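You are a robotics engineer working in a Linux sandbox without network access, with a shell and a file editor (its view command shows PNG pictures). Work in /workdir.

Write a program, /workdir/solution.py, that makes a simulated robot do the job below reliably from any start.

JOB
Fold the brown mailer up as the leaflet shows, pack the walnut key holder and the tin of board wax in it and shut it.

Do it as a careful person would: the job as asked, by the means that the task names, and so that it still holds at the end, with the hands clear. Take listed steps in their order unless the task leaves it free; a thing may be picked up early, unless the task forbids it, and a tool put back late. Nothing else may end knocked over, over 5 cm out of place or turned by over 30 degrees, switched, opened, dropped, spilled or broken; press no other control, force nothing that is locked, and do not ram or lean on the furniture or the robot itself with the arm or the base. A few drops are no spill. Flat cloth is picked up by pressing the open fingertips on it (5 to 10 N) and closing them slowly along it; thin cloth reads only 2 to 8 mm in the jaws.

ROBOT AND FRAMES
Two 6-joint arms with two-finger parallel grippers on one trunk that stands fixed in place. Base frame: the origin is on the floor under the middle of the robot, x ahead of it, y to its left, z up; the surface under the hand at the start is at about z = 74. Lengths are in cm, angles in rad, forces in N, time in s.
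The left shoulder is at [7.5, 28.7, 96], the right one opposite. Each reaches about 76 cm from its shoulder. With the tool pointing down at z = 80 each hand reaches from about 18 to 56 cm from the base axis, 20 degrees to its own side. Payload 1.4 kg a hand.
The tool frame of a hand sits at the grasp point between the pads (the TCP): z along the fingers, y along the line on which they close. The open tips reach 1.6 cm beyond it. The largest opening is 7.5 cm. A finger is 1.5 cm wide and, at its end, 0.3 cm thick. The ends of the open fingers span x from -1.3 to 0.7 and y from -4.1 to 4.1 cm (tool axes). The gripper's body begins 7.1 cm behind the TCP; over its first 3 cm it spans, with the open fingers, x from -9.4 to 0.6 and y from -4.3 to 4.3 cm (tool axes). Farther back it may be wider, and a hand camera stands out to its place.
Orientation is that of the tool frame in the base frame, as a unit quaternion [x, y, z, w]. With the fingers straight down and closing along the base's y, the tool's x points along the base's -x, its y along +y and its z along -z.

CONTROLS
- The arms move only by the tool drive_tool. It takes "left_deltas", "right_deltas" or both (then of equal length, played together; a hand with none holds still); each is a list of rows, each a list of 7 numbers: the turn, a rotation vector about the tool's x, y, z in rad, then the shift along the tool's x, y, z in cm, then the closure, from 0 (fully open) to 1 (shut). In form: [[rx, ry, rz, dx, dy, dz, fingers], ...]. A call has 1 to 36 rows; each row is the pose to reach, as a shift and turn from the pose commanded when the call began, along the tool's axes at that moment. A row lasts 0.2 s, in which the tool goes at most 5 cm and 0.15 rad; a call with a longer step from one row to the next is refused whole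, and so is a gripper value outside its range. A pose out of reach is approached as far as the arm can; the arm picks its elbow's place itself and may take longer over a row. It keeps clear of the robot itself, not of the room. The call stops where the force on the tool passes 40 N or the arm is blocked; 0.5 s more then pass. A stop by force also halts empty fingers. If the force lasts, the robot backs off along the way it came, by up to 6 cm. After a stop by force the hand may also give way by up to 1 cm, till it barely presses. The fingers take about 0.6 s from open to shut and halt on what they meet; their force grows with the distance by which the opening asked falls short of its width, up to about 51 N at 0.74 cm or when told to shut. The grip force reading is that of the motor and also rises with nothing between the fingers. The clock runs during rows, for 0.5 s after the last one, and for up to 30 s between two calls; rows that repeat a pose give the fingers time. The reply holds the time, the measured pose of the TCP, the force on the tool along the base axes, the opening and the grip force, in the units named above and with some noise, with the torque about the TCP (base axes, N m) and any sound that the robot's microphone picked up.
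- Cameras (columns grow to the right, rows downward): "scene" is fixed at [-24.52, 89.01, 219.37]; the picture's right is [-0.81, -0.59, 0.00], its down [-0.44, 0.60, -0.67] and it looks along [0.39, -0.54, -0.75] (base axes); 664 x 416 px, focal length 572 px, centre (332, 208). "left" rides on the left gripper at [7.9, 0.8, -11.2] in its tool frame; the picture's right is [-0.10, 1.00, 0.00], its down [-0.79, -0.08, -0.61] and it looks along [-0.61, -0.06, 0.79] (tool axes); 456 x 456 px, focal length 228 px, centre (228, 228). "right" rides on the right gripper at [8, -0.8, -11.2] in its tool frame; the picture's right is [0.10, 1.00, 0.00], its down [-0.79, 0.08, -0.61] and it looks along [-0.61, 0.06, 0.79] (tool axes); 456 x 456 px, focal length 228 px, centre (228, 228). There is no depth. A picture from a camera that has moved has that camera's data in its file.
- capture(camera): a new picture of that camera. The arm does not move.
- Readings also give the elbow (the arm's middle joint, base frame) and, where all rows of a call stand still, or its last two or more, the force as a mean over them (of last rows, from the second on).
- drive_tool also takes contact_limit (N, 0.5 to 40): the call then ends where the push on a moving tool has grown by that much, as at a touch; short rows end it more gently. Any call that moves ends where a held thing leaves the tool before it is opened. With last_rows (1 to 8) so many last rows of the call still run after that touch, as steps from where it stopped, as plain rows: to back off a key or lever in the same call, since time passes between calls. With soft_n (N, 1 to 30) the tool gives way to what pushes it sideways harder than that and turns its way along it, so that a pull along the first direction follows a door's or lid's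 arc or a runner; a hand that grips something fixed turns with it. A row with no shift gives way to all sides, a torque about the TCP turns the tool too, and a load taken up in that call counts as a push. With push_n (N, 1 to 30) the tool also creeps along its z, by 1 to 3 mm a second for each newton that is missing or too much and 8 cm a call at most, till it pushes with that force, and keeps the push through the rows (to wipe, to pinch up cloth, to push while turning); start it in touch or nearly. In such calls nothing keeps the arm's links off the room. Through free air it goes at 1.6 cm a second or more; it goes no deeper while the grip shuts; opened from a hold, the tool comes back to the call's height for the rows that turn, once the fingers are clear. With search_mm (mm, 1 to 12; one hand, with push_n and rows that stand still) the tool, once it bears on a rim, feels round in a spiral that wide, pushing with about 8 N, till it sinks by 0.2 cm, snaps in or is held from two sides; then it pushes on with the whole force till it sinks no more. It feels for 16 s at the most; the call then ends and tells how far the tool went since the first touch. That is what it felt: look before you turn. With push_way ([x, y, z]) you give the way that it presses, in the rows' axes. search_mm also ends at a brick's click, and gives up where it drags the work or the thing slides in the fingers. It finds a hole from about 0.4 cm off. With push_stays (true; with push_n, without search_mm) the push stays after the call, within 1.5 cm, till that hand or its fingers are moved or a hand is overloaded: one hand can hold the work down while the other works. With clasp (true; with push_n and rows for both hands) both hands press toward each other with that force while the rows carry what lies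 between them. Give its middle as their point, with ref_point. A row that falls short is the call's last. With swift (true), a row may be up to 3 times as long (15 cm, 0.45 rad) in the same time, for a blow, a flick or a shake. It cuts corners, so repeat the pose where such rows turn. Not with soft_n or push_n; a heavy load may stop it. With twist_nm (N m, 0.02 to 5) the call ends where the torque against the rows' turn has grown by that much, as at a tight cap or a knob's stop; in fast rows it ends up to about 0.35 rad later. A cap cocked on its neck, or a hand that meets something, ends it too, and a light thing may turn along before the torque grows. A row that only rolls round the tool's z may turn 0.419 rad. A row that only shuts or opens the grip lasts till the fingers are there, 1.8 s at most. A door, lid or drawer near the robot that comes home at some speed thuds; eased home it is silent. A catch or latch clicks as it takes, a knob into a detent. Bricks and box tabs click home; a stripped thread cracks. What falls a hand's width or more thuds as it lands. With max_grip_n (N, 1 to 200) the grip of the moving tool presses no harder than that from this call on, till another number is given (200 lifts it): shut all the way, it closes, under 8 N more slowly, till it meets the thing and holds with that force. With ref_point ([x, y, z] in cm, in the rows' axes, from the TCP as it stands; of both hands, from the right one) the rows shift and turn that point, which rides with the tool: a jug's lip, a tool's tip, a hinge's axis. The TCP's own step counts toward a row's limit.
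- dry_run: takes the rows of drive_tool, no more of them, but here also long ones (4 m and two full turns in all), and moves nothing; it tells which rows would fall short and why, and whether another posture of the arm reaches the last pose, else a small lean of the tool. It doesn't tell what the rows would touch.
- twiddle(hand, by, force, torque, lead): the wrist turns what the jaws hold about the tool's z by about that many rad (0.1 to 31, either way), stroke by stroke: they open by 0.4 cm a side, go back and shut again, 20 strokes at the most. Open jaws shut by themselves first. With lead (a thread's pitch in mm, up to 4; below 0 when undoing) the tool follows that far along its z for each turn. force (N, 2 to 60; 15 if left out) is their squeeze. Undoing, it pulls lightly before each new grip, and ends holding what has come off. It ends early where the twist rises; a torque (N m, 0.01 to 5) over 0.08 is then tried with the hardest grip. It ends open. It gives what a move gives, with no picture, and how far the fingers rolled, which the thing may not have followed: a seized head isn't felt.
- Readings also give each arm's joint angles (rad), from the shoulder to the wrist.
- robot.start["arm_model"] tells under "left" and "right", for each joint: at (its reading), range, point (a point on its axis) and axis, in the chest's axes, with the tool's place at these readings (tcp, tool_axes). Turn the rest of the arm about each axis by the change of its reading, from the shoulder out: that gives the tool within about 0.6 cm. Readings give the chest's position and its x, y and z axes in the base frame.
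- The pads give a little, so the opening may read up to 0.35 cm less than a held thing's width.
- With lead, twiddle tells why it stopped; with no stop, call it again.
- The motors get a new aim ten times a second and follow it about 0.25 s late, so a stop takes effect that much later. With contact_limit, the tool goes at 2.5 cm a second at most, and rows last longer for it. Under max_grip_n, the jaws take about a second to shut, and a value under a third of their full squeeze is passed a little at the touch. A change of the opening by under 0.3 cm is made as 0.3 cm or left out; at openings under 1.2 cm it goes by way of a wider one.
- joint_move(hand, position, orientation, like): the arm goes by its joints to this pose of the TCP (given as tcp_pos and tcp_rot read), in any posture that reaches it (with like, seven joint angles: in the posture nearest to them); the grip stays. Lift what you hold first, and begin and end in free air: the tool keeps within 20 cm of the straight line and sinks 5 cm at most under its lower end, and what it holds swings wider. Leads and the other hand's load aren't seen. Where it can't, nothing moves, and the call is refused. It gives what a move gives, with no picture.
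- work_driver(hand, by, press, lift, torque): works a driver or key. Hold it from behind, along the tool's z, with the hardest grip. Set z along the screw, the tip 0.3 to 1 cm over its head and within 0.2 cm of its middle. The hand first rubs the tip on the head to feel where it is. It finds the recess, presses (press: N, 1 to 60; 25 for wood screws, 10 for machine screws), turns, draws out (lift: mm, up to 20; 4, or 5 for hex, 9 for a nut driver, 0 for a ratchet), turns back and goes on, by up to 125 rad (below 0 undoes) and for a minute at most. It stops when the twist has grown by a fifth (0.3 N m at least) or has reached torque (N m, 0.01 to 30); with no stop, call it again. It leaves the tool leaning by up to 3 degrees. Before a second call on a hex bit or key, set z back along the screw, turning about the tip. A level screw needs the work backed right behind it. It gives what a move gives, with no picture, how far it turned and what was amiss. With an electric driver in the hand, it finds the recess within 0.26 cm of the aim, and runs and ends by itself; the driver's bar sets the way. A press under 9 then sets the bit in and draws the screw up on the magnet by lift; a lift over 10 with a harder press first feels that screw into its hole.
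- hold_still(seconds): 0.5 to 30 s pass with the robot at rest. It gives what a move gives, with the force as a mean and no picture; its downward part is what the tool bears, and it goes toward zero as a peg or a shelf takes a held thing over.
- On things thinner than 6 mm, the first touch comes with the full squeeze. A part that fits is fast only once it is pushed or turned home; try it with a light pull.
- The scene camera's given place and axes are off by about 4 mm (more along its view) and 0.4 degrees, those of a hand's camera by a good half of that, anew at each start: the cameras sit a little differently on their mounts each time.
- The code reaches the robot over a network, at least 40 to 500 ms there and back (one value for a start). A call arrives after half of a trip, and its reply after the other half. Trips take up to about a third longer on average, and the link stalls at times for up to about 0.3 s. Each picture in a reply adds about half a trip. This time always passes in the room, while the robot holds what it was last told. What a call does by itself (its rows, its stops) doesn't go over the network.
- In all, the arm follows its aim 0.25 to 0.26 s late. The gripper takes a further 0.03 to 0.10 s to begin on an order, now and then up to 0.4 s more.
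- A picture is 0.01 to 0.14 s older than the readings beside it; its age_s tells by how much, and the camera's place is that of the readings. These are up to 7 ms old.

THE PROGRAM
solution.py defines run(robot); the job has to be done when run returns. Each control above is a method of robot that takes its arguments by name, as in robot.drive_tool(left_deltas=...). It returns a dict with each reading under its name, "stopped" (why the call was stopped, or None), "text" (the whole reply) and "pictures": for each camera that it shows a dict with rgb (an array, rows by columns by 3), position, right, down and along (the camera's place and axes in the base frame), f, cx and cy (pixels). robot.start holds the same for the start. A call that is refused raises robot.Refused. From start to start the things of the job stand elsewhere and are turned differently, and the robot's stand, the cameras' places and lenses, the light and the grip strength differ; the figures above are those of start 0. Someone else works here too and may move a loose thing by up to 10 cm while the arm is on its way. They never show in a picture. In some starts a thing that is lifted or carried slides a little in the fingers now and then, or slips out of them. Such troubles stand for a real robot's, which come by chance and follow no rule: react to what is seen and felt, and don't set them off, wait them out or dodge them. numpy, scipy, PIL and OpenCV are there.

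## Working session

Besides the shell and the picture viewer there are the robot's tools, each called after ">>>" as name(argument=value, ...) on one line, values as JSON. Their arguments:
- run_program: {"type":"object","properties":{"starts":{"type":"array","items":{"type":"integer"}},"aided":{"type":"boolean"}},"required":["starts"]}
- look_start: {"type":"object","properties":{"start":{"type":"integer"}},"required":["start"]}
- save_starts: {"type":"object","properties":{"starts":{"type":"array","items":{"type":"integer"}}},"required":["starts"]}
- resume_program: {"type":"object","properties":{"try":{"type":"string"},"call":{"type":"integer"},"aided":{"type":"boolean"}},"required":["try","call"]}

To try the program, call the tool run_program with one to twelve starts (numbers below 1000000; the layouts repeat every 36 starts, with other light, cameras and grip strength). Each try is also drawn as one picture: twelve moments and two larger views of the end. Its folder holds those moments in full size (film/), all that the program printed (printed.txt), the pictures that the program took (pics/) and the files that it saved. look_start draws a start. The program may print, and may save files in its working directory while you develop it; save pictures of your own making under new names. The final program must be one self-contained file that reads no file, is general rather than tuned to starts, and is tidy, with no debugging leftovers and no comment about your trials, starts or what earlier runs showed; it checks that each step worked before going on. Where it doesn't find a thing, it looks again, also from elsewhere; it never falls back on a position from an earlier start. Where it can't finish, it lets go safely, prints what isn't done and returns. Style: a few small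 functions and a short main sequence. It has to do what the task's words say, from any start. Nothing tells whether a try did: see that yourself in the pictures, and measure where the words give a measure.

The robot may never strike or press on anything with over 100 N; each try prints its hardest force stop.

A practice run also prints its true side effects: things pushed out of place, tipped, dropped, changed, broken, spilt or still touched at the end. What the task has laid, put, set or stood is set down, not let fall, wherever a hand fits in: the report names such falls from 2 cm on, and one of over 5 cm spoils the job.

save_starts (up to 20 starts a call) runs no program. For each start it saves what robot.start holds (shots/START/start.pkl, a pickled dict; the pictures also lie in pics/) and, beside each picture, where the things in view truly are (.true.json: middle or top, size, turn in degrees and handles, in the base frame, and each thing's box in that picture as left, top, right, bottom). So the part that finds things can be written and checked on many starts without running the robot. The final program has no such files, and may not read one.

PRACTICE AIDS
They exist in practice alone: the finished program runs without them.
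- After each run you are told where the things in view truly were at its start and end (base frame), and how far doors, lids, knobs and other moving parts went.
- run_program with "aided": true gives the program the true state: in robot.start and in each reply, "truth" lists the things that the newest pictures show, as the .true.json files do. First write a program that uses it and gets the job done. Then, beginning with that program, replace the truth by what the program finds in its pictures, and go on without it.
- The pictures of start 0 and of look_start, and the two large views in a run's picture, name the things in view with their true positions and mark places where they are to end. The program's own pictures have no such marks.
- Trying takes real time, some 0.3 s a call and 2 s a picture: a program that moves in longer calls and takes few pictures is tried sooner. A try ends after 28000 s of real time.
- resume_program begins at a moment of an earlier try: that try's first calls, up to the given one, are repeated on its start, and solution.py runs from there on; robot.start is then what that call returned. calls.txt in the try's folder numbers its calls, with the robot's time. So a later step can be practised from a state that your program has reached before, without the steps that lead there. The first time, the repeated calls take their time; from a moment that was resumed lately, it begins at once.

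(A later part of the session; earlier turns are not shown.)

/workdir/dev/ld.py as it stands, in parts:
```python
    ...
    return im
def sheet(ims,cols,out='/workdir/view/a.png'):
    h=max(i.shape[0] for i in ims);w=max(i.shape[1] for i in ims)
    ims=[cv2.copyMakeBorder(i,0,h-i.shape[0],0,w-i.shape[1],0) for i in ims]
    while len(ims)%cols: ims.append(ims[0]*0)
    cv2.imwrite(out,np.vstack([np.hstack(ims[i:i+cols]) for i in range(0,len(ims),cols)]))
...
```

```bash
cd /workdir && cat src/j_job.py src/z_run.py; cat dev/dbg.py; cat dev/rs.py; cat mk.sh; head -5 runs/115_start62/calls.txt | cut -c1-300; ls runs/115_start62/pics | head; ls runs/115_start62/pics | wc -l
```

```text
# ---- The job

def study_blank(cell, start):
    """Find the blank, and learn the arms' errors from several views of it."""
    cell.move({hand: [overview(hand, *start)] for hand in cell.hands.values()})
    views = [cell.picture(camera) for camera in (*cell.hands, 'scene')]
    for view in views[:2]:
        cell.find_fingertips(view)
    cell.search(views)
    cell.note('found')
    middle = np.clip(cell.mailer.at(0, 3, 0)[1], -4, 12)
    for x, y, z, yaw, lean in ((36, 20, 94, 0, 20), (35, 14, 86, 50, 25), (39, 16, 88, -45, 30), (30, 18, 84, 0, 10)):
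        tools = {hand: turn((0, -1, 0), lean) @ turn((hand.side, 0, 0), 0.6 * lean) @ upright(180 + hand.side * yaw, 0)
                 for hand in cell.hands.values()}
        cell.move({hand: [dict(at=vec(x, middle - hand.side * y, z), tool=tool)] for hand, tool in tools.items()})
        views += cell.look(0.1, 0.3, 0.02)
        for view in views[-2:]:
            if view.camera != 'scene':
                cell.find_fingertips(view)
    return views


def map_table(cell, views):
    """Choose a working place with room around it, and note where the items lie."""
    for view in views:
        view.eye, view.axes, _ = view.locate()
    cell.table = TableMap(views, cell.mailer)
    x = max(40, cell.table.edge + 10.5)
    cell.bench = vec(x, next((y for y in range(8, 18, 2) if cell.table.room_at(x + 7, y - 8) > 21), 18))
    for item in cell.wares.values():
        any(map(item.spotted, views))


def survey(cell):
    for start in ((28, 28), (34, 20), (28, 38), (28, 28)):
        with suppress(Stuck):
            return map_table(cell, study_blank(cell, start))
    raise Stuck('the blank is not to be seen')


def withdraw(cell, doubts):
    """Set down and let go of whatever is held, draw both hands back and see how the mailer lies."""
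    for hand in cell.hands.values():
        with suppress(Stuck):
            if hand.load:
                put(cell, hand, hand.load.origin)
            elif hand.hold:
                carry(cell, between(cell.mailer, cell.mailer.laid()))
    for hand in cell.hands.values():
        at = hand.pose(TIP)[0]
        with suppress(Stuck):
            if hand.hold or at[2] < TABLE + 10 or np.linalg.norm(at - cell.mailer.at(0, 3, 12)) < 15:
                let_go(cell, hand, hand.width + 3 if hand.hold else hand.gap)
    stand_by(cell, *cell.hands.values())
    for hand in cell.hands.values():
        if hand.adrift:
            cell.anchor(hand)
    cell.mailer = cell.mailer.laid()
    wings = {('wing', side): 9 for side in (1, -1) if cell.mailer['lid'] < 25}
    cell.look(1.5, 5, 0.1, {'back': 3, 'lid': 3, **wings, **doubts})


def steps_left(cell):
    """The steps that the mailer still calls for, in their order: the function, its hand and the creases that it bends."""
    mailer, loose = cell.mailer, [hand for hand in cell.hands.values() if not locked(cell, hand)]
    if max(mailer[ear, side] for ear, side in product(('front ear', 'back ear'), (1, -1))) < 45:
        if mailer['front'] < 8:
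            yield from ((park, hand, []) for hand, item in cell.wares.items() if item.place is None or in_the_way(cell, item))
        if mailer['front'] < 55:
            yield fold_front, cell.left, ['front']
        if mailer['back'] < 62:
            yield fold_back, cell.left, ['back', ('back ear', -1), 'front']
        if mailer['front'] < 84:
            yield stand_front, cell.right, ['front']
    for hand in loose:
        ears = [('back ear', hand.side), ('front ear', hand.side)]
        if min(mailer[ear] for ear in ears) < 66:
            yield turn_ears_in, hand, ears
    yield from ((fold_side, hand, [('outer', hand.side), ('inner', hand.side), 'back']) for hand in loose)
    yield from ((pack, hand, []) for hand, item in cell.wares.items() if not item.packed)
    if mailer['lid'] < 25:
        yield from ((fold_wing, hand, [('wing', hand.side), 'lid']) for hand in (cell.right, cell.left) if mailer['wing', hand.side] < 70)
        if mailer['tuck'] < 35:
            yield fold_tuck, cell.left, ['tuck', 'lid']
    if mailer['lid'] < 68:
        yield shut_lid, cell.left, ['lid']
    if mailer['lid'] < 87:
        yield press_lid, cell.left, ['lid']


def title(step, hand):
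    return f'{step.__name__.replace("_", " ")} ({hand.name} hand)'


def attempt(cell, step, hand, creases):
    """Try a step. Whatever comes of it, end with the hands clear and the mailer seen."""
    doubt = 7
    try:
        step(cell, hand)
    except (Stuck, cell.robot.Refused) as trouble:
        doubt = 30
        cell.told(trouble)
        print(f'{title(step, hand)}: {trouble}')
    for _ in range(3):
        with suppress(Stuck, cell.robot.Refused):
            return withdraw(cell, dict.fromkeys(creases, doubt))
        doubt = 30
    raise Stuck('the mailer is lost from sight')


def work(cell):
    """Do the first step that is left, again and again, till none is."""
    tries = Counter()
    while step := next(steps_left(cell), None):
        tries[step[:2]] += 1
        if tries[step[:2]] > 4:
            raise Stuck(f'{title(*step[:2])} fails')
        attempt(cell, *step)


def run(robot):
    cell = Cell(robot)
    try:
        survey(cell)
        work(cell)
        print('The mailer is folded, packed and shut.')
    except (Stuck, robot.Refused) as trouble:
        with suppress(Stuck, robot.Refused):
            withdraw(cell, {})
        print(f'Not done, as {trouble}. Left to do:', ', '.join(title(*step[:2]) for step in steps_left(cell)))
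import pickle,builtins
NOTES=[]
def print(*a):
    line=' '.join(map(str,a))
    if ' hand): ' in line and 'TROUBLE' not in line: return
    NOTES.append(line)
    if 'DRY' in globals() or 'LOUD' in globals(): builtins.print(line)
    elif 'TROUBLE' in line or 'DONE' in line: builtins.print(line[:170])
np.set_printoptions(precision=2, suppress=True, linewidth=200)
DOWN=axes([0,0,-1],[-1,0,0])
class Log:
    def __init__(s,robot): s.r=robot; s.start=robot.start; s.Refused=robot.Refused; s.L=[('start',{},robot.start)]; s.T={}; s.n=0; s.take(robot.start)
    def take(s,r):
        for t in r.get('truth',[]): s.T[t['name']]=t
    def __getattr__(s,n):
        def f(**k):
            r=getattr(s.r,n)(**k); s.n+=1; r['n']=s.n; s.L.append((n,k,r))
            if n=='capture': s.take(r)
            else: [print('   SOUND',s.n,l[:150]) for l in r['text'].split('\n') if re.search('sound|hear|click|thud',l.lower())]
            return r
        return f
    def note(s,*a): s.L.append(('note',a,None))
    def save(s): open('notes.txt','w').write('\n'.join(NOTES)+'\n'); pickle.dump(s.L,open('log.pkl','wb')); pickle.dump(CK,open('ck.pkl','wb')); pickle.dump(FITS,open('fits.pkl','wb')); pickle.dump(LOOKS,open('looks.pkl','wb'))
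def tname(n):
    if n=='floor': return 'brown mailer'
    if isinstance(n,str): return 'brown mailer '+dict(front='front wall',back='back wall',lid='lid',tuck='tuck flap')[n]
    return 'brown mailer '+('right ' if n[1]>0 else 'left ')+{'outer':'outer wall','top':'wall top','inner':'inner wall','wing':'lid wing'}.get(n[0],n[0])
def short(n): return n if isinstance(n,str) else ('R' if n[1]>0 else 'L')+''.join(w[0] for w in n[0].split())
def true_angles(T): return np.array([0]+[T.get(tname(n),{}).get('now',0) for n in NAMES[1:]])
def true_mailer(T):
    t=T['brown mailer']; m=Mailer(*t['centre'][:2],t['yaw']); m.angles=true_angles(T); return m
def angs(a): return ' '.join(f'{short(n)}={x:.0f}' for n,x in zip(NAMES,a) if abs(x)>1)
def yaw_of(m): return np.degrees(np.arctan2(m.axes[1,0],m.axes[0,0]))
def note(c,tag,h=None):
    m=c.mailer; T=c.robot.T; t=T.get('brown mailer',dict(centre=[0,0,74],yaw=0,tilt=0)); ta=true_angles(T)
    s=f"[{c.robot.n}] {tag}: {(m.place-[0,0,74]).round(1)} {m.yaw:.0f} t{np.degrees(np.arccos(m.axes[2,2].clip(-1,1))):.0f} true {(np.array(t['centre'])-[0,0,74]).round(1)} {t['yaw']:.0f} t{t['tilt']} q{getattr(c,'verdict',vec(0,0)).astype(int)} "
    s+=' '.join(f'{short(n)}={x:.0f}/{y:.0f}' for n,x,y in zip(NAMES,m.angles,ta) if abs(x-y)>6 or abs(y)>15 and abs(y-90)>4 and n[0] not in('top','inner'))
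    if h: s+=f" | tip {(m.axes.T@(h.pose(TIP)[0]-m.place)).round(1)} F {(m.axes.T@h.force()).round(0)} w {h.width}"
    print(s)
Cell.note=note
SEE=False
def see(c,tag,h,cams=None):
    if 'DRY' in globals() or not SEE: return
    for n in cams or [h.name]: c.picture(n)
    T=c.robot.T; a=true_angles(T); m=c.mailer.laid(); t=T['brown mailer']
    print(f"[{c.robot.n}] {tag}",' '.join(f'{short(n)}={y:.0f}' for n,y in zip(NAMES,a) if abs(y)>3 and (isinstance(n,str) or n[1]==h.side)),'w',h.width,'tip',(m.axes.T@(h.pose(TIP)[0]-m.place)).round(1),'F',(m.axes.T@h.force()).round(0),t['centre'],t['yaw'])
Cell.see=see
def told(c,what,item=None):
    if item: print('  ',what,item,item.place[:2].round(1),round(item.yaw),[(t['centre'],t['yaw']) for n,t in c.robot.T.items() if item.name in n])
    else:
        import traceback; print(f'[{c.robot.n}] TROUBLE',str(what)[:150],[f'{f.name}:{f.lineno}' for f in traceback.extract_tb(what.__traceback__)][1:])
Cell.told=told
CK={}; FITS=[]; RESUME=None
def freeze(o): return {k:None if k=='load' else v for k,v in vars(o).items()}
def ck(c,name):
    d={k:v for k,v in vars(c).items() if k not in('robot','hands','left','right','mailer','wares','table')}
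    CK[name]=(c.robot.n,pickle.dumps(dict(cell=d,mailer=c.mailer and freeze(c.mailer),left=freeze(c.left),right=freeze(c.right),T={n:{k:v for k,v in t.items() if k in('centre','yaw','tilt','now')} for n,t in c.robot.T.items()},
        wares=[{k:v for k,v in vars(it).items() if k!='coloured'} for it in c.wares.values()],table=c.table and (c.table.edge,c.table.room[::10,::10].clip(0,40).astype(np.uint8)))))
def thaw(cls,d): o=cls.__new__(cls); vars(o).update(d); return o
_fit=Cell.fit
def _logfit(c,views,*a,**k):
    before=copy.copy(c.mailer); r=_fit(c,views,*a,**k)
    FITS.append(dict(n=c.robot.n,before=freeze(before),after=freeze(c.mailer),views=[(v.n,v.camera,v.eye,v.axes) for v in views],T=dict(c.robot.T),r=r)); return r
Cell.fit=_logfit
LOOKS=[]; _look=Cell.look
def _loglook(c,*a,**k):
    import sys; ck(c,'_'); LOOKS.append((*CK.pop('_'),a,k,sys._getframe(1).f_code.co_name,sys._getframe(2).f_code.co_name)); return _look(c,*a,**k)
Cell.look=_loglook
def revive(d,robot):
    d=pickle.loads(d); c=thaw(Cell,d['cell']); c.robot=robot; robot.T=d['T']; c.mailer=thaw(Mailer,d['mailer']); c.left,c.right=thaw(Hand,d['left']),thaw(Hand,d['right']); c.hands=dict(left=c.left,right=c.right)
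    c.wares=dict(zip(c.hands.values(),wares())); [vars(it).update(v) for it,v in zip(c.wares.values(),d['wares'])]
    c.table=d['table'] and thaw(TableMap,dict(edge=d['table'][0],room=cv2.resize(d['table'][1].astype(np.float32),TOP_VIEW.shape[1::-1])))
    [vars(h).setdefault(k,0) for h in c.hands.values() for k in("adrift",)]; vars(c).setdefault('fast',[]); vars(c).setdefault('clicked',False)
    [c.fasten(*[(n,h.side) for n in('outer','top','inner','front ear','back ear')]) for h in c.hands.values() if vars(h).pop('clicks',0)]; return c
_pic=Cell.picture
def _logpic(c,cam): v=_pic(c,cam); v.n=c.robot.n; return v
Cell.picture=_logpic
_attempt=attempt; UNTIL=None
class Enough(Exception): pass
def attempt(c,step,hand,creases):
    name=step.__name__+'_'+hand.name[0]
    if UNTIL and name.startswith(UNTIL): raise Enough
    _attempt(c,step,hand,creases); c.note('== '+name)
    while name in CK: name+='+'
    ck(c,name)
def run(robot):
    robot=Log(robot)
    try:
        if RESUME:
            import base64,zlib; name,robot.n,d=pickle.loads(zlib.decompress(base64.b85decode(RESUME))); c=revive(d,robot)
        else:
            c=Cell(robot); survey(c); c.note('== survey'); print('edge',round(c.table.edge,1),'bench',c.bench); [it.place is None or c.told('at',it) for it in c.wares.values()]; ck(c,'survey')
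        work(c); print('DONE')
    except Enough: pass
    except Stuck as e:
        c.told(e)
        if 'DRY' not in globals(): [c.picture(n) for n in('left','right','scene')]; c.note('end')
    finally: robot.save()
# append a checkpoint to solution.py: rs.py RUN NAME
import sys,glob,pickle,zlib,base64
d=sorted(glob.glob(f'/workdir/runs/{sys.argv[1]}*'))[0]; n,s=pickle.load(open(d+'/ck.pkl','rb'))[sys.argv[2]]
open('/workdir/solution.py','a').write(f'\nRESUME={base64.b85encode(zlib.compress(pickle.dumps((sys.argv[2],n,s))))!r}\n'); print('resume',d.split('/')[-1],'call',n)
#!/bin/bash
cd /workdir; cat src/[a-y]_*.py dev/dbg.py "$@" > solution.py; python3 -m py_compile solution.py
1 2.7 s drive_tool
2 2.9 s capture
3 3.3 s capture
4 3.7 s capture
5 9.3 s drive_tool
000_left.json
000_left.png
000_right.json
000_right.png
000_scene.json
000_scene.png
002_left.json
002_left.png
003_right.json
003_right.png
410
```

```bash
cd /workdir && cat dev/pv.py; cat src/c_vision.py; cat src/b_model.py
```

```text
# raw pictures by call number: pv.py RUN n n n ... [s=scale] [c=cols]
exec(open('/workdir/dev/ld.py').read())
P={r['n']:(k['camera'],r) for n,k,r in load(sys.argv[1])[1:] if n=='capture'}; o=dict(s=1,c=3); ims=[]; ns=[]
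for a in sys.argv[2:]:
    if '=' in a: o[a[0]]=float(a[2:])
    elif '-' in a: lo,hi=map(int,a.split('-')); ns+=[n for n in range(lo,hi+1) if n in P]
    else: ns.append(int(a))
for n in ns:
    cam,r=P[n]; im=(255*(r['pictures'][cam]['rgb'][:,:,::-1]/255.)**.8).astype(np.uint8)
    if cam=='scene': im=im[:,104:560]
    im=cv2.resize(im,None,fx=o['s'],fy=o['s'],interpolation=cv2.INTER_AREA); cv2.putText(im,f'{n} {cam}',(3,14),0,.5,(0,255,255),1); ims.append(im)
sheet(ims,int(o['c']))
# ---- Seeing the mailer

class View:
    """A picture and its camera's pose. Its tan is 0 on the blue table and 1 on the card."""

    def __init__(self, picture):
        self.rgb = cv2.GaussianBlur(picture['rgb'].astype(np.float32), (0, 0), 0.7)
        self.eye, self.axes = camera_pose(picture)
        self.focal, self.centre = picture['f'], vec(picture['cx'], picture['cy']) - 0.5
        red, green, blue = np.moveaxis(self.rgb, 2, 0)
        chroma = (red - blue) / (red + blue + 8)
        tan = (chroma > 0.16) & (green > 0.7 * red)
        card = np.median(chroma[tan]) if tan.sum() > 500 else 0.28
        blue = chroma < np.clip(np.percentile(chroma, 1) + 0.04, -0.06, 0.03)
        table = np.median(chroma[blue]) if blue.sum() > 500 else card - 0.4
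        self.tan = (chroma - table) / (card - table)
        self.light = np.log(red + green + blue + 12)

    def project(self, points):
        local = (points - self.eye) @ self.axes
        return self.centre + self.focal * local[..., :2] / np.maximum(local[..., 2:], 0.5), local[..., 2]

    def rays(self, pixels):
        return np.concatenate([(pixels - self.centre) / self.focal, np.ones_like(pixels[..., :1])], -1) @ self.axes.T

    @staticmethod
    def sample(image, pixels):
        return cv2.remap(image, pixels.astype(np.float32), None, cv2.INTER_LINEAR, borderValue=(np.nan,) * 3)


def fingertip_pixel(view, guess):
    """The top of the dark finger near this pixel, or None where it doesn't stand out."""
    corner = np.int32(guess) - (12, 10)
    patch = view.light[corner[1]:corner[1] + 28, corner[0]:corner[0] + 25]
    patch = np.exp(cv2.resize(patch, None, fx=4, fy=4, interpolation=cv2.INTER_CUBIC))
    finger, ground = np.percentile(patch[-24:], 20), np.median(patch[:40])
    rows, columns = np.nonzero(patch < (finger + ground) / 2)
    if ground > 1.4 * finger and rows.min() > 2:
        return corner + (vec(columns[rows < rows.min() + 12].mean(), rows.min()) - 1.5) / 4


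def camera_pose(picture):
    return vec(*picture['position']), Rotation.from_matrix(np.column_stack([picture[k] for k in ('right', 'down', 'along')])).as_matrix()


def carriers():
    """For each panel, which creases carry it."""
    table = np.eye(len(NAMES), dtype=bool)
    for i, name in enumerate(NAMES[1:], 1):
        table[i] |= table[NAMES.index(PANELS[name][0])]
    return table[:, 1:]


CARRIERS = carriers()


class Mailer:
    """Where the mailer's floor is and how far each crease is bent."""

    def __init__(self, x, y, yaw):
        self.place, self.axes, self.angles = vec(x, y, TABLE + CARD / 2), turn(UP, yaw), np.zeros(len(NAMES))

    def at(self, *point):
        return self.place + self.axes @ vec(*point)

    def way(self, *direction):
        return self.axes @ vec(*direction)

    def poses(self):
        turns, shifts = panel_poses(self.angles)
        return self.axes @ turns, self.place + shifts @ self.axes.T

    def __getitem__(self, name):
        return self.angles[NAMES.index(name)]

    @property
    def yaw(self):
        return np.degrees(np.arctan2(self.axes[1, 0], self.axes[0, 0]))

    def frame(self, name):
        """The turn and shift that bring a panel from its flat place to where it is."""
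        return [part[NAMES.index(name)] for part in self.poses()]

    def on(self, name, *flat):
        spin, shift = self.frame(name)
        return spin @ vec(*flat) + shift

    def moved(self, shift=0.0, spin=np.eye(3), about=None):
        other, about = copy.copy(self), self.place if about is None else about
        other.place, other.axes = about + spin @ (self.place - about) + shift, spin @ self.axes
        return other

    def bent(self, name, angle):
        other = copy.copy(self)
        other.angles = np.where(np.arange(len(NAMES)) == NAMES.index(name), angle, self.angles)
        return other

    def hinge(self, name):
        """A point of a panel's crease, and the axis about which it folds."""
        _, point, way, _ = PANELS[name]
        return self.on(name, *point, 0), self.frame(name)[0] @ np.cross(vec(*way, 0), UP)

    def hung(self, name, angle):
        """With a crease bent to this angle by a swing of the floor, not of the panel."""
        point, axis = self.hinge(name)
        return self.bent(name, angle).moved(spin=turn(axis, self[name] - angle), about=point)

    def laid(self, *pose):
        """Flat on the table, where it is or at this x, y and yaw."""
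        other = Mailer(*(pose or (*self.place[:2], self.yaw)))
        other.angles = self.angles
        return other

    def shift(self, step):
        self.place, self.axes = self.place + step[:3], rot(step[3:6]) @ self.axes
        self.angles = self.angles + np.degrees(np.r_[0, step[6:]])

    def edges(self, view, margin=-4):
        """The outline points that the view should show: place, pixel, outward pixel normal, panel, card behind."""
        turns, shifts = poses = self.poses()
        frames = turns[EDGE_PANEL]
        points = np.einsum('nij,nj->ni', frames, EDGE_POINT) + shifts[EDGE_PANEL]
        outward, face = np.einsum('nij,nj->ni', frames, EDGE_NORMAL), frames[:, :, 2]
        sight = points - view.eye
        across = np.cross(sight, np.cross(face, outward))
        across *= np.sign(np.sum(across * outward, 1))[:, None] / np.linalg.norm(across, axis=1)[:, None]
        rim = points + CARD / 2 * face * np.sign(np.sum(across * face, 1))[:, None]
        pixels, depth = view.project(rim)
        along = view.project(rim + 0.01 * np.cross(face, outward))[0] - pixels
        normals = along[:, ::-1] * (1, -1) / (np.linalg.norm(along, axis=1)[:, None] + 1e-12)
        normals *= np.sign(np.sum(normals * (view.project(rim + 0.01 * across)[0] - pixels), 1))[:, None]
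        framed = (depth > 3) & (pixels > -margin).all(1) & (pixels < vec(*view.tan.shape[::-1]) - 1 + margin).all(1)
        keep = np.flatnonzero(framed & (~EDGE_CREASE | (np.abs(self.angles[EDGE_PANEL]) > 40)))
        reach = first_hit(poses, view.eye, sight[keep] - 0.1 * outward[keep])[1]
        keep = keep[reach > 1 - 0.25 / depth[keep]]
        behind = first_hit(poses, view.eye, view.rays(pixels[keep] + 2 * normals[keep]))[0] >= 0
        return rim[keep], pixels[keep], normals[keep], EDGE_PANEL[keep], behind

    def support(self, view, span):
        """How well the view bears this outline out, to within the span in pixels."""
        _, pixels, normals, _, behind = self.edges(view)
        if not len(pixels):
            return 0
        plain = np.abs(view.sample(view.tan, (pixels - 3 * normals)[None])[0] - 0.5) > 0.22
        return np.sum(edge_scores(view, pixels, normals, behind, span).max(1).clip(0, 1) * np.where(behind, 0.5, 1) - 0.2 * plain)

    def flanks(self, view, width, margin=-4):
        """Points just inside and just outside of the mailer's silhouette."""
        points, pixels, normals, _, behind = self.edges(view, margin)
        depth = view.project(points)[1][:, None]
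        outward = normals * np.maximum(width * view.focal / depth, 2.5)
        return [(view.eye + depth * view.rays(pixels + side * outward))[~behind] for side in (-1, 1)]

    def agreement(self, view):
        """How many points of the silhouette the view bears out, and how many it contradicts."""
        inner, outer = self.flanks(view, 0.25)
        if not len(inner):
            return vec(0, 0)
        pixels = view.project(np.array([inner, outer]))[0]
        (inside, outside), (lit, beside) = view.sample(view.tan, pixels), view.sample(view.light, pixels)
        x, y, _ = (view.eye + (outer - view.eye) * (TABLE - view.eye[2]) / np.minimum(outer[:, 2:] - view.eye[2], -0.01)).T
        more_card = (outside > 0.8) & (beside > lit - 0.8) & (np.abs(x - 58) < 24) & (np.abs(y) < 52)  # not its own shadow, nor the room
        return vec(np.sum((inside > 0.7) & (outside < 0.33)), np.sum((inside < 0.33) | more_card))

    def sought(self, views, reach, spin, step):
        """The mailer, shifted and turned on the table to where the views show its silhouette."""
        offsets = np.arange(-reach, reach + step, step)
        shifts = np.stack(np.meshgrid(offsets, offsets, 0), -1).reshape(-1, 1, 3)
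        turned = [self.moved(spin=turn(UP, degrees)) for degrees in np.arange(-spin, spin + 1, 3 * step)]
        scores = np.zeros((len(turned), len(shifts)))
        for (mailer, score), view in product(zip(turned, scores), views):
            sides = mailer.flanks(view, 0.8 * step, 400)
            if len(sides[0]) > 3:
                inside, outside = (view.sample(view.tan, view.project(points[::3] + shifts)[0]) for points in sides)
                score += np.sum((inside > 0.7) & (outside < 0.33), 1) - np.sum(inside < 0.33, 1)
        best = np.unravel_index(scores.argmax(), scores.shape)
        return turned[best[0]].moved(shifts[best[1], 0])

    def slopes(self, view, points, normals, panels):
        """How fast the points' pixels move along their normals with the mailer's state, and with the camera's pose."""
        turns, shifts = self.poses()
        local = (points - view.eye) @ view.axes
        grad = np.column_stack([normals, -np.sum(normals * local[:, :2], 1) / local[:, 2]]) * view.focal / local[:, 2:] @ view.axes.T
        creases = list(PANELS.values())[1:]
        hinge = np.einsum('pij,pj->pi', turns[1:], [vec(*c[1], 0) for c in creases]) + shifts[1:]
        axis = np.einsum('pij,pj->pi', turns[1:], [np.cross(vec(*c[2], 0), UP) for c in creases])
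        bend = np.einsum('npi,ni->np', np.cross(axis, points[:, None] - hinge), grad) * CARRIERS[panels]
        return np.hstack([grad, np.cross(points - self.place, grad), bend]), -np.hstack([grad, np.cross(points - view.eye, grad)])


def edge_scores(view, pixels, normals, behind, span):
    """How much each offset along the normals looks like the edge of a panel."""
    spots = pixels[:, None] + np.arange(-span - 3, span + 4)[:, None] * normals[:, None]
    tan, light = view.sample(view.tan, spots), view.sample(view.light, spots)
    inside, outside = tan[:, :-6], np.minimum(tan[:, 6:], tan[:, 5:-1])
    on_table = (tan[:, 2:-4] - tan[:, 4:-2]) * 2.5 * (inside > 0.7) * (outside < 0.33)
    on_card = np.abs(light[:, 2:-4] - light[:, 4:-2]) * 8 * (inside > 0.75) * (tan[:, 6:] > 0.75)
    return np.nan_to_num(np.where(behind[:, None], on_card, on_table)).clip(0)


def best_offsets(scores, spread):
    """For each point, the offset of the nearest good edge, and whether there is one."""
    span = scores.shape[1] // 2
    peak = np.zeros_like(scores)
    peak[:, 1:-1] = np.minimum(scores, 1)[:, 1:-1] * (scores[:, 1:-1] >= np.maximum(scores[:, :-2], scores[:, 2:]))
    best = (peak * np.exp(-0.5 * (np.arange(-span, span + 1) / spread[:, None]) ** 2)).argmax(1).clip(1, 2 * span - 1)
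    rows = np.arange(len(best))
    low, mid, high = (scores[rows, best + k] for k in (-1, 0, 1))
    offset = best - span + 0.5 * (low - high) / np.minimum(low - 2 * mid + high, -1e-6)
    return offset, (peak[rows, best] > 0.3) & (np.abs(offset) < 2.5 * spread)


# ---- The mailer, laid flat: u to the right, v toward the lid, from the middle of its floor

def both_sides(half):
    return half + [(-u, v) for u, v in half[::-1]]


def flat_panels():
    """name: (parent, a point of the crease, the way from the crease into the panel, outline)"""
    notch = [(np.sin(a), -12.2 + np.cos(a)) for a in np.radians([15, 45, 70, 90])]
    panels = {
        'floor': (None, None, None, both_sides([(9.82, -5.9), (9.82, 5.9)])),
        'front': ('floor', (0, -5.9), (0, -1), both_sides(notch + [(9.48, -12.2), (9.48, -5.9)])),
        'back': ('floor', (0, 5.9), (0, 1), both_sides([(9.48, 5.9), (9.48, 12.19)])),
        'lid': ('back', (0, 12.19), (0, 1), both_sides([(8.68, 12.19), (8.68, 23.64)])),
        'tuck': ('lid', (0, 23.64), (0, 1), both_sides([(8.33, 23.64), (8.33, 27.4), (7.65, 28.7), (6.3, 29.25)])),
    }
    ear = [(9.48, 6.25), (14.6, 6.25), (15.0, 6.65), (15.0, 10.45), (12.5, 11.77), (9.48, 12.0)]
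    tabs = [(22.9, -4), (23.15, -4), (23.15, -2), (22.9, -2), (22.9, 2), (23.15, 2), (23.15, 4), (22.9, 4)]
    sided = {
        'front ear': ('front', 9.48, [(u, -v) for u, v in ear]),
        'back ear': ('back', 9.48, ear),
        'outer': ('floor', 9.82, [(9.82, -6.03), (16.13, -6.03), (16.13, 6.03), (9.82, 6.03)]),
        'top': ('outer', 16.13, [(16.13, -5.6), (16.8, -5.6), (16.8, 5.6), (16.13, 5.6)]),
        'inner': ('top', 16.8, [(16.8, -5.6), (22.9, -5.35)] + tabs + [(22.9, 5.35), (16.8, 5.6)]),
        'wing': ('lid', 8.68, [(8.68, 12.35), (10.6, 13.1), (12.6, 14.85), (14.15, 17.2), (14.15, 20.95), (8.68, 22.95)]),
    }
    for side in (1, -1):
        for name, (parent, crease, outline) in sided.items():
            parent = parent if parent in panels else (parent, side)
            panels[name, side] = (parent, (side * crease, 0), (side, 0), [(side * u, v) for u, v in outline])
    return panels


PANELS = flat_panels()
NAMES = list(PANELS)
SLOTS = [[(s * u, c + v) for u, v in ((8.97, -1.2), (8.97, 1.2), (9.33, 1.2), (9.33, -1.2))] for s in (1, -1) for c in (3, -3)]
GRID, GRID_CORNER = 20, vec(-25, -14)


def panel_map():
    grid = np.full((45 * GRID, 50 * GRID), -1, np.int32)
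    for index, outline in [(i, p[3]) for i, p in enumerate(PANELS.values())] + [(-1, s) for s in SLOTS]:
        cv2.fillPoly(grid, [np.int32((outline - GRID_CORNER) * GRID * 16)], index, shift=4)
    return grid


PANEL_MAP = panel_map()


def panel_at(flat):
    cell = np.clip(np.round((flat[..., :2] - GRID_CORNER) * GRID), 0, vec(*PANEL_MAP.shape[::-1]) - 1).astype(int)
    return PANEL_MAP[cell[..., 1], cell[..., 0]]


def edge_samples(step=0.4):
    """Points along all panels' outlines: panel, flat place, outward normal, and whether on a crease."""
    rows = []
    for index, outline in [(i, p[3]) for i, p in enumerate(PANELS.values())] + [(0, s) for s in SLOTS]:
        for a, b in zip(np.array(outline), np.roll(outline, -1, 0)):
            count = int(np.linalg.norm(b - a) / step)
            for k in range(count):
                point, normal = a + (b - a) * (k + 0.5) / count, unit(b - a)[::-1] * (1, -1)
                if panel_at(point + 0.1 * normal) == index:
                    normal = -normal
                beyond = panel_at(point + 0.1 * normal)
                if beyond < index:
                    rows.append((index, *point, 0, *normal, 0, beyond >= 0))
    rows = np.array(rows)
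    return rows[:, 0].astype(int), rows[:, 1:4], rows[:, 4:7], rows[:, 7] > 0


EDGE_PANEL, EDGE_POINT, EDGE_NORMAL, EDGE_CREASE = edge_samples()


def panel_poses(angles):
    """Each panel's turn and shift from flat, in the floor's frame, at these crease angles (degrees)."""
    turns, shifts = [np.eye(3)], [np.zeros(3)]
    for (parent, point, way, _), angle in list(zip(PANELS.values(), angles))[1:]:
        i, point, bend = NAMES.index(parent), vec(*point, 0), turn(np.cross(vec(*way, 0), UP), angle)
        turns.append(turns[i] @ bend)
        shifts.append(shifts[i] + turns[i] @ (point - bend @ point))
    return np.array(turns), np.array(shifts)


def first_hit(poses, eye, rays):
    """The panel that each ray meets first (-1: none), and how many ray lengths away."""
    turns, shifts = poses
    origin = np.einsum('pji,pj->pi', turns, eye - shifts)[:, None]
    way = np.einsum('pji,nj->pni', turns, rays)
    reach = -origin[..., 2] / np.where(np.abs(way[..., 2]) < 1e-9, 1e-9, way[..., 2])
    hit = (panel_at(origin + way * reach[..., None]) == np.arange(len(turns))[:, None]) & (reach > 0)
    reach = np.where(hit, reach, np.inf)
    return np.where(hit.any(0), reach.argmin(0), -1), reach.min(0)
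```

```bash
cd /workdir && awk '$2>170 && $2<470' runs/115_start62/calls.txt | awk '{printf "%s:%s%s ", $1, int($2), substr($4,1,1)}'; echo; ls runs/115_start62/pics/*.png | sed 's/.*\///; s/.png//' | tr '\n' ' '
```

```text
87:171d 88:171c 89:171c 90:173d 91:173c 92:174c 93:178d 94:178c 95:179c 96:181d 97:182d 98:185d 99:185c 100:185c 101:189d 102:190c 103:190c 104:195d 105:196c 106:196c 107:196c 108:199d 109:200d 110:202d 111:203c 112:203c 113:206d 114:209d 115:213d 116:213c 117:214c 118:218d 119:219c 120:219c 121:226d 122:226c 123:227c 124:227c 125:233d 126:236d 127:239d 128:239c 129:240c 130:242d 131:242c 132:243c 133:247d 134:250d 135:254d 136:258d 137:260d 138:261d 139:263d 140:266d 141:266c 142:267c 143:269c 144:275d 145:278d 146:281d 147:281c 148:282c 149:285d 150:286c 151:286c 152:288d 153:289d 154:292d 155:292c 156:292c 157:294d 158:295d 159:296c 160:296c 161:302d 162:309d 163:314d 164:314c 165:314c 166:318d 167:324d 168:329d 169:329c 170:329c 171:334d 172:340d 173:344d 174:344c 175:344c 176:345c 177:349d 178:352d 179:355d 180:357d 181:357c 182:358c 183:362d 184:362c 185:363c 186:365d 187:366d 188:368d 189:369c 190:369c 191:371d 192:372d 193:373c 194:373c 195:380d 196:387d 197:392d 198:392c 199:392c 200:394c 201:402d 202:408d 203:412d 204:412c 205:413c 206:418d 207:420d 208:421d 209:422c 210:422c 211:426d 212:432d 213:436d 214:437c 215:437c 216:441d 217:446d 218:450d 219:450c 220:451c 221:453d 222:456d 223:459d 224:461d 225:461c 226:462c 227:467d 228:467c 229:467c 
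000_left 000_right 000_scene 002_left 003_right 004_scene 007_left 008_right 010_left 011_right 014_left 015_right 017_left 018_right 022_right 039_left 040_right 047_left 048_right 055_left 056_right 060_left 061_right 073_left 074_right 080_left 081_right 088_left 089_right 090_scene 093_left 094_right 099_left 100_right 103_left 104_right 110_left 111_right 113_left 114_right 117_left 118_right 122_left 123_right 126_left 127_right 129_left 130_right 131_scene 135_left 136_right 141_left 142_right 144_left 145_right 148_left 149_right 150_scene 155_left 156_right 158_left 159_right 169_left 170_right 171_scene 175_left 176_right 179_left 180_right 184_left 185_right 188_left 189_right 194_left 195_right 200_left 201_right 206_left 207_right 208_scene 213_left 214_right 216_left 217_right 222_left 223_right 226_left 227_right 232_left 233_right 234_scene 238_left 239_right 244_left 245_right 249_left 250_right 255_left 256_right 261_left 262_right 265_left 266_right 269_left 270_right 273_left 274_right 277_left 278_right 281_left 282_right 286_left 287_right 297_left 298_right 299_scene 309_left 310_right 313_left 314_right 318_left 319_right 321_left 322_right 325_left 326_right 329_left 330_right 331_scene 333_left 334_right 335_scene 345_left 346_right 355_left 356_right 359_left 371_left 377_left 378_right 380_left 381_right 389_left 390_right 392_right 399_left 400_right 403_left 404_right 411_left 412_right 414_left 415_right 419_left 420_right 423_left 424_right 429_left 430_right 434_left 435_right 437_left 438_right 448_left 449_right 451_left 452_right 456_left 457_right 460_left 461_right 465_left 466_right 470_left 471_right 473_left 474_right 484_left 485_right 487_left 488_right 491_left 492_right 496_left 497_right 499_left 500_right 503_left 504_right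 511_left 512_right 516_left 517_right 520_left 521_right 526_left 527_right 529_left 530_right 534_left 535_right 540_left 541_right 543_left 544_right 
```

```bash
cd /workdir && cat > dev/pp.py <<'E'
# pictures of a clean run: pp.py RUN lo-hi [cam=left] s= c=
import sys,glob,cv2,numpy as np
d=sorted(glob.glob(f'/workdir/runs/{sys.argv[1]}*'))[0]; o=dict(s='0.6',c='5',cam=''); R=[]
for a in sys.argv[2:]:
    if '=' in a: k,v=a.split('='); o[k]=v
    else: lo,hi=map(int,(a+'-'+a).split('-')[:2]); R+=range(lo,hi+1)
ims=[]
for f in sorted(glob.glob(d+'/pics/*.png')):
    n=f.split('/')[-1][:-4]
    if int(n[:3]) in R and o['cam'] in n:
        im=(255*(cv2.imread(f)/255.)**.8).astype(np.uint8)
        if 'scene' in n: im=np.pad(im[:,104:560],((0,40),(0,0),(0,0)))
        im=cv2.resize(im,(int(456*float(o['s'])),)*2,interpolation=cv2.INTER_AREA); cv2.putText(im,n,(3,14),0,.5,(0,255,255),1); ims.append(im)
c=int(o['c']); ims+=[0*ims[0]]*(-len(ims)%c)
cv2.imwrite('/workdir/view/a.png',np.vstack([np.hstack(ims[i:i+c]) for i in range(0,len(ims),c)]))
E
python3 dev/pp.py 115_start62 184-250 s=0.55 c=6
```

```text
(no output)
```

View /workdir/view/a.png

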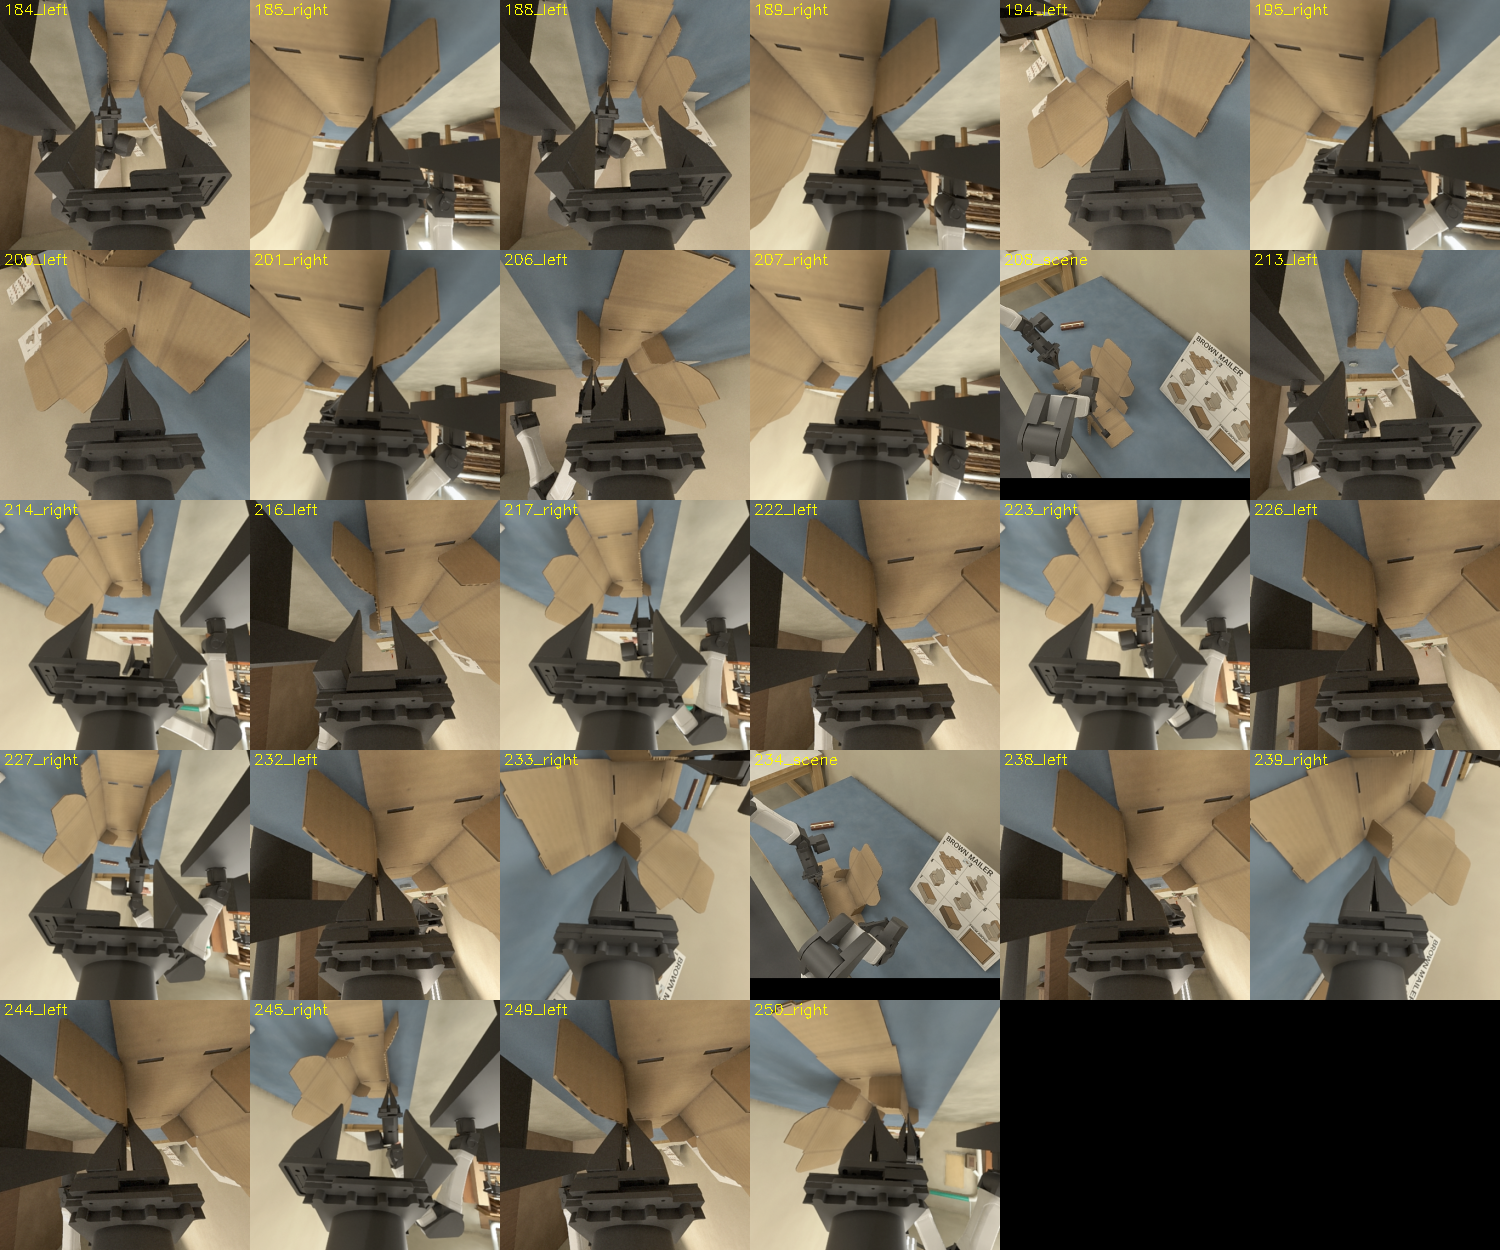

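```bash
cd /workdir && cp solution.py sol_114.py && cp -r src src_bak_115 && ./mk.sh exp/g1.py && cat dev/nt.sh dev/ld.py && ls dev
```

```text
#!/bin/bash
# nt.sh RUN lo hi : notes between calls
awk -F'[][]' -v lo=$2 -v hi=$3 '/^\[/{n=$2} n>=lo && n<=hi' $(ls -d /workdir/runs/$1* | head -1)/notes.txt | cut -c1-${4:-230}
import glob,pickle,sys,time
for f in sorted(glob.glob('/workdir/src/[a-y]_*.py')): exec(compile(open(f).read(),f,'exec'))
np.set_printoptions(precision=2,suppress=True,linewidth=200)
def draw(m,view,sc=1):
    im=cv2.resize(view.rgb[:,:,::-1].clip(0,255).astype(np.uint8),None,fx=sc,fy=sc,interpolation=cv2.INTER_CUBIC)
    _,px,n,pan,beh=m.edges(view)
    for p,b in zip(px,beh): cv2.circle(im,tuple(np.int32((p+.5)*sc*16-8)),12,(0,255,0) if b else (0,0,255),-1,cv2.LINE_AA,4)
    return im
def sheet(ims,cols,out='/workdir/view/a.png'):
    h=max(i.shape[0] for i in ims);w=max(i.shape[1] for i in ims)
    ims=[cv2.copyMakeBorder(i,0,h-i.shape[0],0,w-i.shape[1],0) for i in ims]
    while len(ims)%cols: ims.append(ims[0]*0)
    cv2.imwrite(out,np.vstack([np.hstack(ims[i:i+cols]) for i in range(0,len(ims),cols)]))
exec(open('/workdir/dev/dbg.py').read())
del print
def load(run): return pickle.load(open(sorted(glob.glob(f'/workdir/runs/{run}*'))[0]+'/log.pkl','rb'))
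class Replay:
    """feeds the logged readings and commands into a Cell; yields at captures"""
    def __init__(s,L): s.L=L; s.start=L[0][2]; s.Refused=Exception; s.cur=None; s.T={t['name']:t for t in s.start.get('truth',[])}
    def capture(s,camera): return s.cur
    def walk(s,c):
        for i,(n,k,r) in enumerate(s.L[1:],1):
            if n=='drive_tool':
                for h,hd in c.hands.items():
                    if h+'_deltas' in k:
                        p,R=hd.sent; q=hd.sent_joints
                        for row in np.array(k[h+'_deltas']): P=(p+R@row[3:6],R@rot(row[:3])); q=hd.solve(*P,q)[0]
                        hd.sent=P; hd.sent_joints=q
                    hd.read(r)
            if n=='capture':
                s.cur=r
                for t in r.get('truth',[]): s.T[t['name']]=t
                yield i,k['camera']
ag.py
all.sh
an1.py
an2.py
an3.py
bench.py
cfit.pkl
cfit.py
cfit2.py
cg.py
ckat.py
coll.npy
coll.py
d.sh
dbg.py
dry.py
env.py
envp.py
envs.py
envs2.py
ft.py
fv.py
geo.py
gr.py
grid.sh
griprect.py
hash.py
hull.py
inb.py
it1.py
it2.py
it3.py
items.py
kin.py
ld.py
leaf.py
lg.py
lib0.py
lib1.py
lock.py
low.py
m_013.pkl
m_025_start27.pkl
m_025_start4.pkl
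mont.py
mp.py
nt.sh
opt.py
pp.py
pr.sh
pv.py
rect.py
rep.py
rmap.py
roll.py
rp.py
rs.py
s1.py
s2.py
s3.py
s4.py
s5.py
s6.py
s7.py
s8.py
s9.py
se.py
sl.py
sq.py
st.py
stands.py
sub.py
summ.py
t1.pkl
t1.py
t10.py
t2.py
t3.py
t4.py
t5.py
t6.py
t7.py
t8.py
t9.py
tabs.py
top.py
top2.py
tr.py
trk.py
```

>>> run_program(starts=[62,63], aided=true)

```text
start 62: the program ran to its end; ended at 978 s after 491 calls; force stops 0; side effects: none; picture: runs/116_start62/film.png
truly, at the start (base frame, cm): brown mailer middle [46.7, 15.5, 74.1], turned -121.0 degrees; walnut key holder middle [58.9, 50.6, 74.9], turned -27.0 degrees; brown mailer inside top [47.1, 15.3, 74.3], turned -121.0 degrees; tin of board wax middle [54.7, -20.1, 74.9], turned 97.0 degrees; brown mailer left front ear middle [45.3, 30.5, 74.1], turned to -0.0 degrees (shut 90.0, open 0.0); brown mailer right inner wall middle [36.5, -1.6, 74.1], turned to 0.0 degrees (shut 90.0, open 0.0)
truly, at the end (base frame, cm): brown mailer right wall top middle [37.5, -1.1, 80.4], turned to 93.5 degrees (shut 90.0, open 0.0); brown mailer left wall top middle [42.6, 17.3, 80.4], turned to 91.5 degrees (shut 90.0, open 0.0); brown mailer right outer wall middle [37.4, -1.4, 77.3], turned to 89.6 degrees (shut 90.0, open 0.0); brown mailer right lid wing middle [37.9, -0.1, 77.9], turned to 95.2 degrees (shut 90.0, open 0.0); brown mailer right inner wall middle [37.6, -0.7, 77.3], turned to 85.9 degrees (shut 90.0, open 0.0); brown mailer left lid wing middle [42.4, 16.3, 77.9], turned to 95.1 degrees (shut 90.0, open 0.0); brown mailer left outer wall middle [42.7, 17.6, 77.3], turned to 89.6 degrees (shut 90.0, open 0.0); brown mailer left inner wall middle [42.5, 16.9, 77.3], turned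 to 87.9 degrees (shut 90.0, open 0.0); brown mailer lid middle [40.1, 8.1, 80.2], turned to 91.3 degrees (shut 90.0, open 0.0); brown mailer front wall middle [34.3, 9.7, 77.3], turned to 89.3 degrees (shut 90.0, open 0.0); brown mailer back wall middle [45.7, 6.6, 77.3], turned to 91.0 degrees (shut 90.0, open 0.0)
truly, parts that move: brown mailer left front ear turns from 90 (shut) to 0 (open) degrees: -0 at the start, -60.9 to 165 on the way, 89.5 at the end; brown mailer right inner wall turns from 90 (shut) to 0 (open) degrees: 0 at the start, 0 to 105.2 on the way, 85.9 at the end; brown mailer front wall turns from 90 (shut) to 0 (open) degrees: 0 at the start, 0 to 156.2 on the way, 89.3 at the end; brown mailer right front ear turns from 90 (shut) to 0 (open) degrees: -0 at the start, -60.9 to 163.7 on the way, 89.5 at the end; brown mailer left outer wall turns from 90 (shut) to 0 (open) degrees: -0 at the start, -0.3 to 90.4 on the way, 89.6 at the end; brown mailer right outer wall turns from 90 (shut) to 0 (open) degrees: -0 at the start, -0 to 90 on the way, 89.6 at the end; brown mailer left wall top turns from 90 (shut) to 0 (open) degrees: 0 at the start, 0 to 94.1 on the way, 91.5 at the end; brown mailer right wall top turns from 90 (shut) to 0 (open) degrees: 0 at the start, 0 to 98.2 on the way, 93.5 at the end
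DONE

start 63: the program ran to its end; ended at 1131 s after 517 calls; force stops 0; side effects: none; picture: runs/116_start63/film.png
truly, at the start (base frame, cm): brown mailer middle [36.9, 6.8, 74.1], turned 0.0 degrees; walnut key holder middle [39.9, 43.6, 74.9], turned 96.0 degrees; brown mailer inside top [36.9, 7.2, 74.3], turned 0.0 degrees; tin of board wax middle [39.4, -25.7, 74.9], turned 128.0 degrees; brown mailer back wall middle [36.9, 15.8, 74.1], turned to -0.0 degrees (shut 90.0, open 0.0); brown mailer lid middle [36.9, 24.7, 74.1], turned to -0.0 degrees (shut 90.0, open 0.0); brown mailer front wall middle [36.9, -2.3, 74.1], turned to 0.0 degrees (shut 90.0, open 0.0); brown mailer left front ear middle [24.8, -2.2, 74.1], turned to -0.0 degrees (shut 90.0, open 0.0); brown mailer left lid wing middle [25.9, 24.8, 74.1], turned to 0.0 degrees (shut 90.0, open 0.0); brown mailer left back ear middle [24.8, 15.7, 74.1], turned to 0.0 degrees (shut 90.0, open 0.0); brown mailer tuck flap middle [36.9, 33.2, 74.1], turned to -0.0 degrees (shut 90.0, open 0.0); brown mailer right lid wing middle [48.0, 24.8, 74.1], turned to 0.0 degrees (shut 90.0, open 0.0); brown mailer right back ear middle [49.0, 15.7, 74.1], turned to 0.0 degrees (shut 90.0, open 0.0); brown mailer left outer wall middle [23.9, 6.8, 74.1], turned to -0.0 degrees (shut 90.0, open 0.0); brown mailer right front ear middle [49.0, -2.2, 74.1], turned to -0.0 degrees (shut 90.0, open 0.0); brown mailer left wall top middle [20.4, 6.8, 74.1], turned to -0.0 degrees (shut 90.0, open 0.0)
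truly, at the end (base frame, cm): brown mailer right wall top middle [35.6, -0.8, 80.4], turned to 92.9 degrees (shut 90.0, open 0.0); brown mailer left wall top middle [40.3, 17.7, 80.4], turned to 91.7 degrees (shut 90.0, open 0.0); brown mailer right outer wall middle [35.5, -1.1, 77.3], turned to 89.6 degrees (shut 90.0, open 0.0); brown mailer right lid wing middle [35.9, 0.2, 77.9], turned to 95.4 degrees (shut 90.0, open 0.0); brown mailer right inner wall middle [35.7, -0.4, 77.3], turned to 86.4 degrees (shut 90.0, open 0.0); brown mailer left lid wing middle [40.1, 16.7, 77.9], turned to 95.4 degrees (shut 90.0, open 0.0); brown mailer left outer wall middle [40.4, 18.0, 77.3], turned to 89.6 degrees (shut 90.0, open 0.0); brown mailer left inner wall middle [40.2, 17.3, 77.3], turned to 87.7 degrees (shut 90.0, open 0.0); brown mailer lid middle [38.0, 8.4, 80.2], turned to 91.1 degrees (shut 90.0, open 0.0); brown mailer front wall middle [32.2, 9.9, 77.3], turned to 89.2 degrees (shut 90.0, open 0.0); brown mailer back wall middle [43.6, 7.0, 77.3], turned to 91.1 degrees (shut 90.0, open 0.0); mailer leaflet middle [68.9, -31.2, 87.3], turned -104.0 degrees
truly, parts that move: brown mailer back wall turns from 90 (shut) to 0 (open) degrees: -0 at the start, -0.3 to 147.2 on the way, 91.1 at the end; brown mailer lid turns from 90 (shut) to 0 (open) degrees: -0 at the start, -6.5 to 91.1 on the way, 91.1 at the end; brown mailer front wall turns from 90 (shut) to 0 (open) degrees: 0 at the start, 0 to 156.6 on the way, 89.2 at the end; brown mailer left front ear turns from 90 (shut) to 0 (open) degrees: -0 at the start, -62.1 to 163.5 on the way, 89.5 at the end; brown mailer left lid wing turns from 90 (shut) to 0 (open) degrees: 0 at the start, -9.1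 to 172 on the way, 95.4 at the end; brown mailer left back ear turns from 90 (shut) to 0 (open) degrees: 0 at the start, -25.1 to 159.9 on the way, 89.5 at the end; brown mailer tuck flap turns from 90 (shut) to 0 (open) degrees: -0 at the start, -0 to 133.1 on the way, 88.5 at the end; brown mailer right lid wing turns from 90 (shut) to 0 (open) degrees: 0 at the start, 0 to 172 on the way, 95.4 at the end
[486] TROUBLE the tuck has not gone in ['shut_lid:1699']
DONE
```

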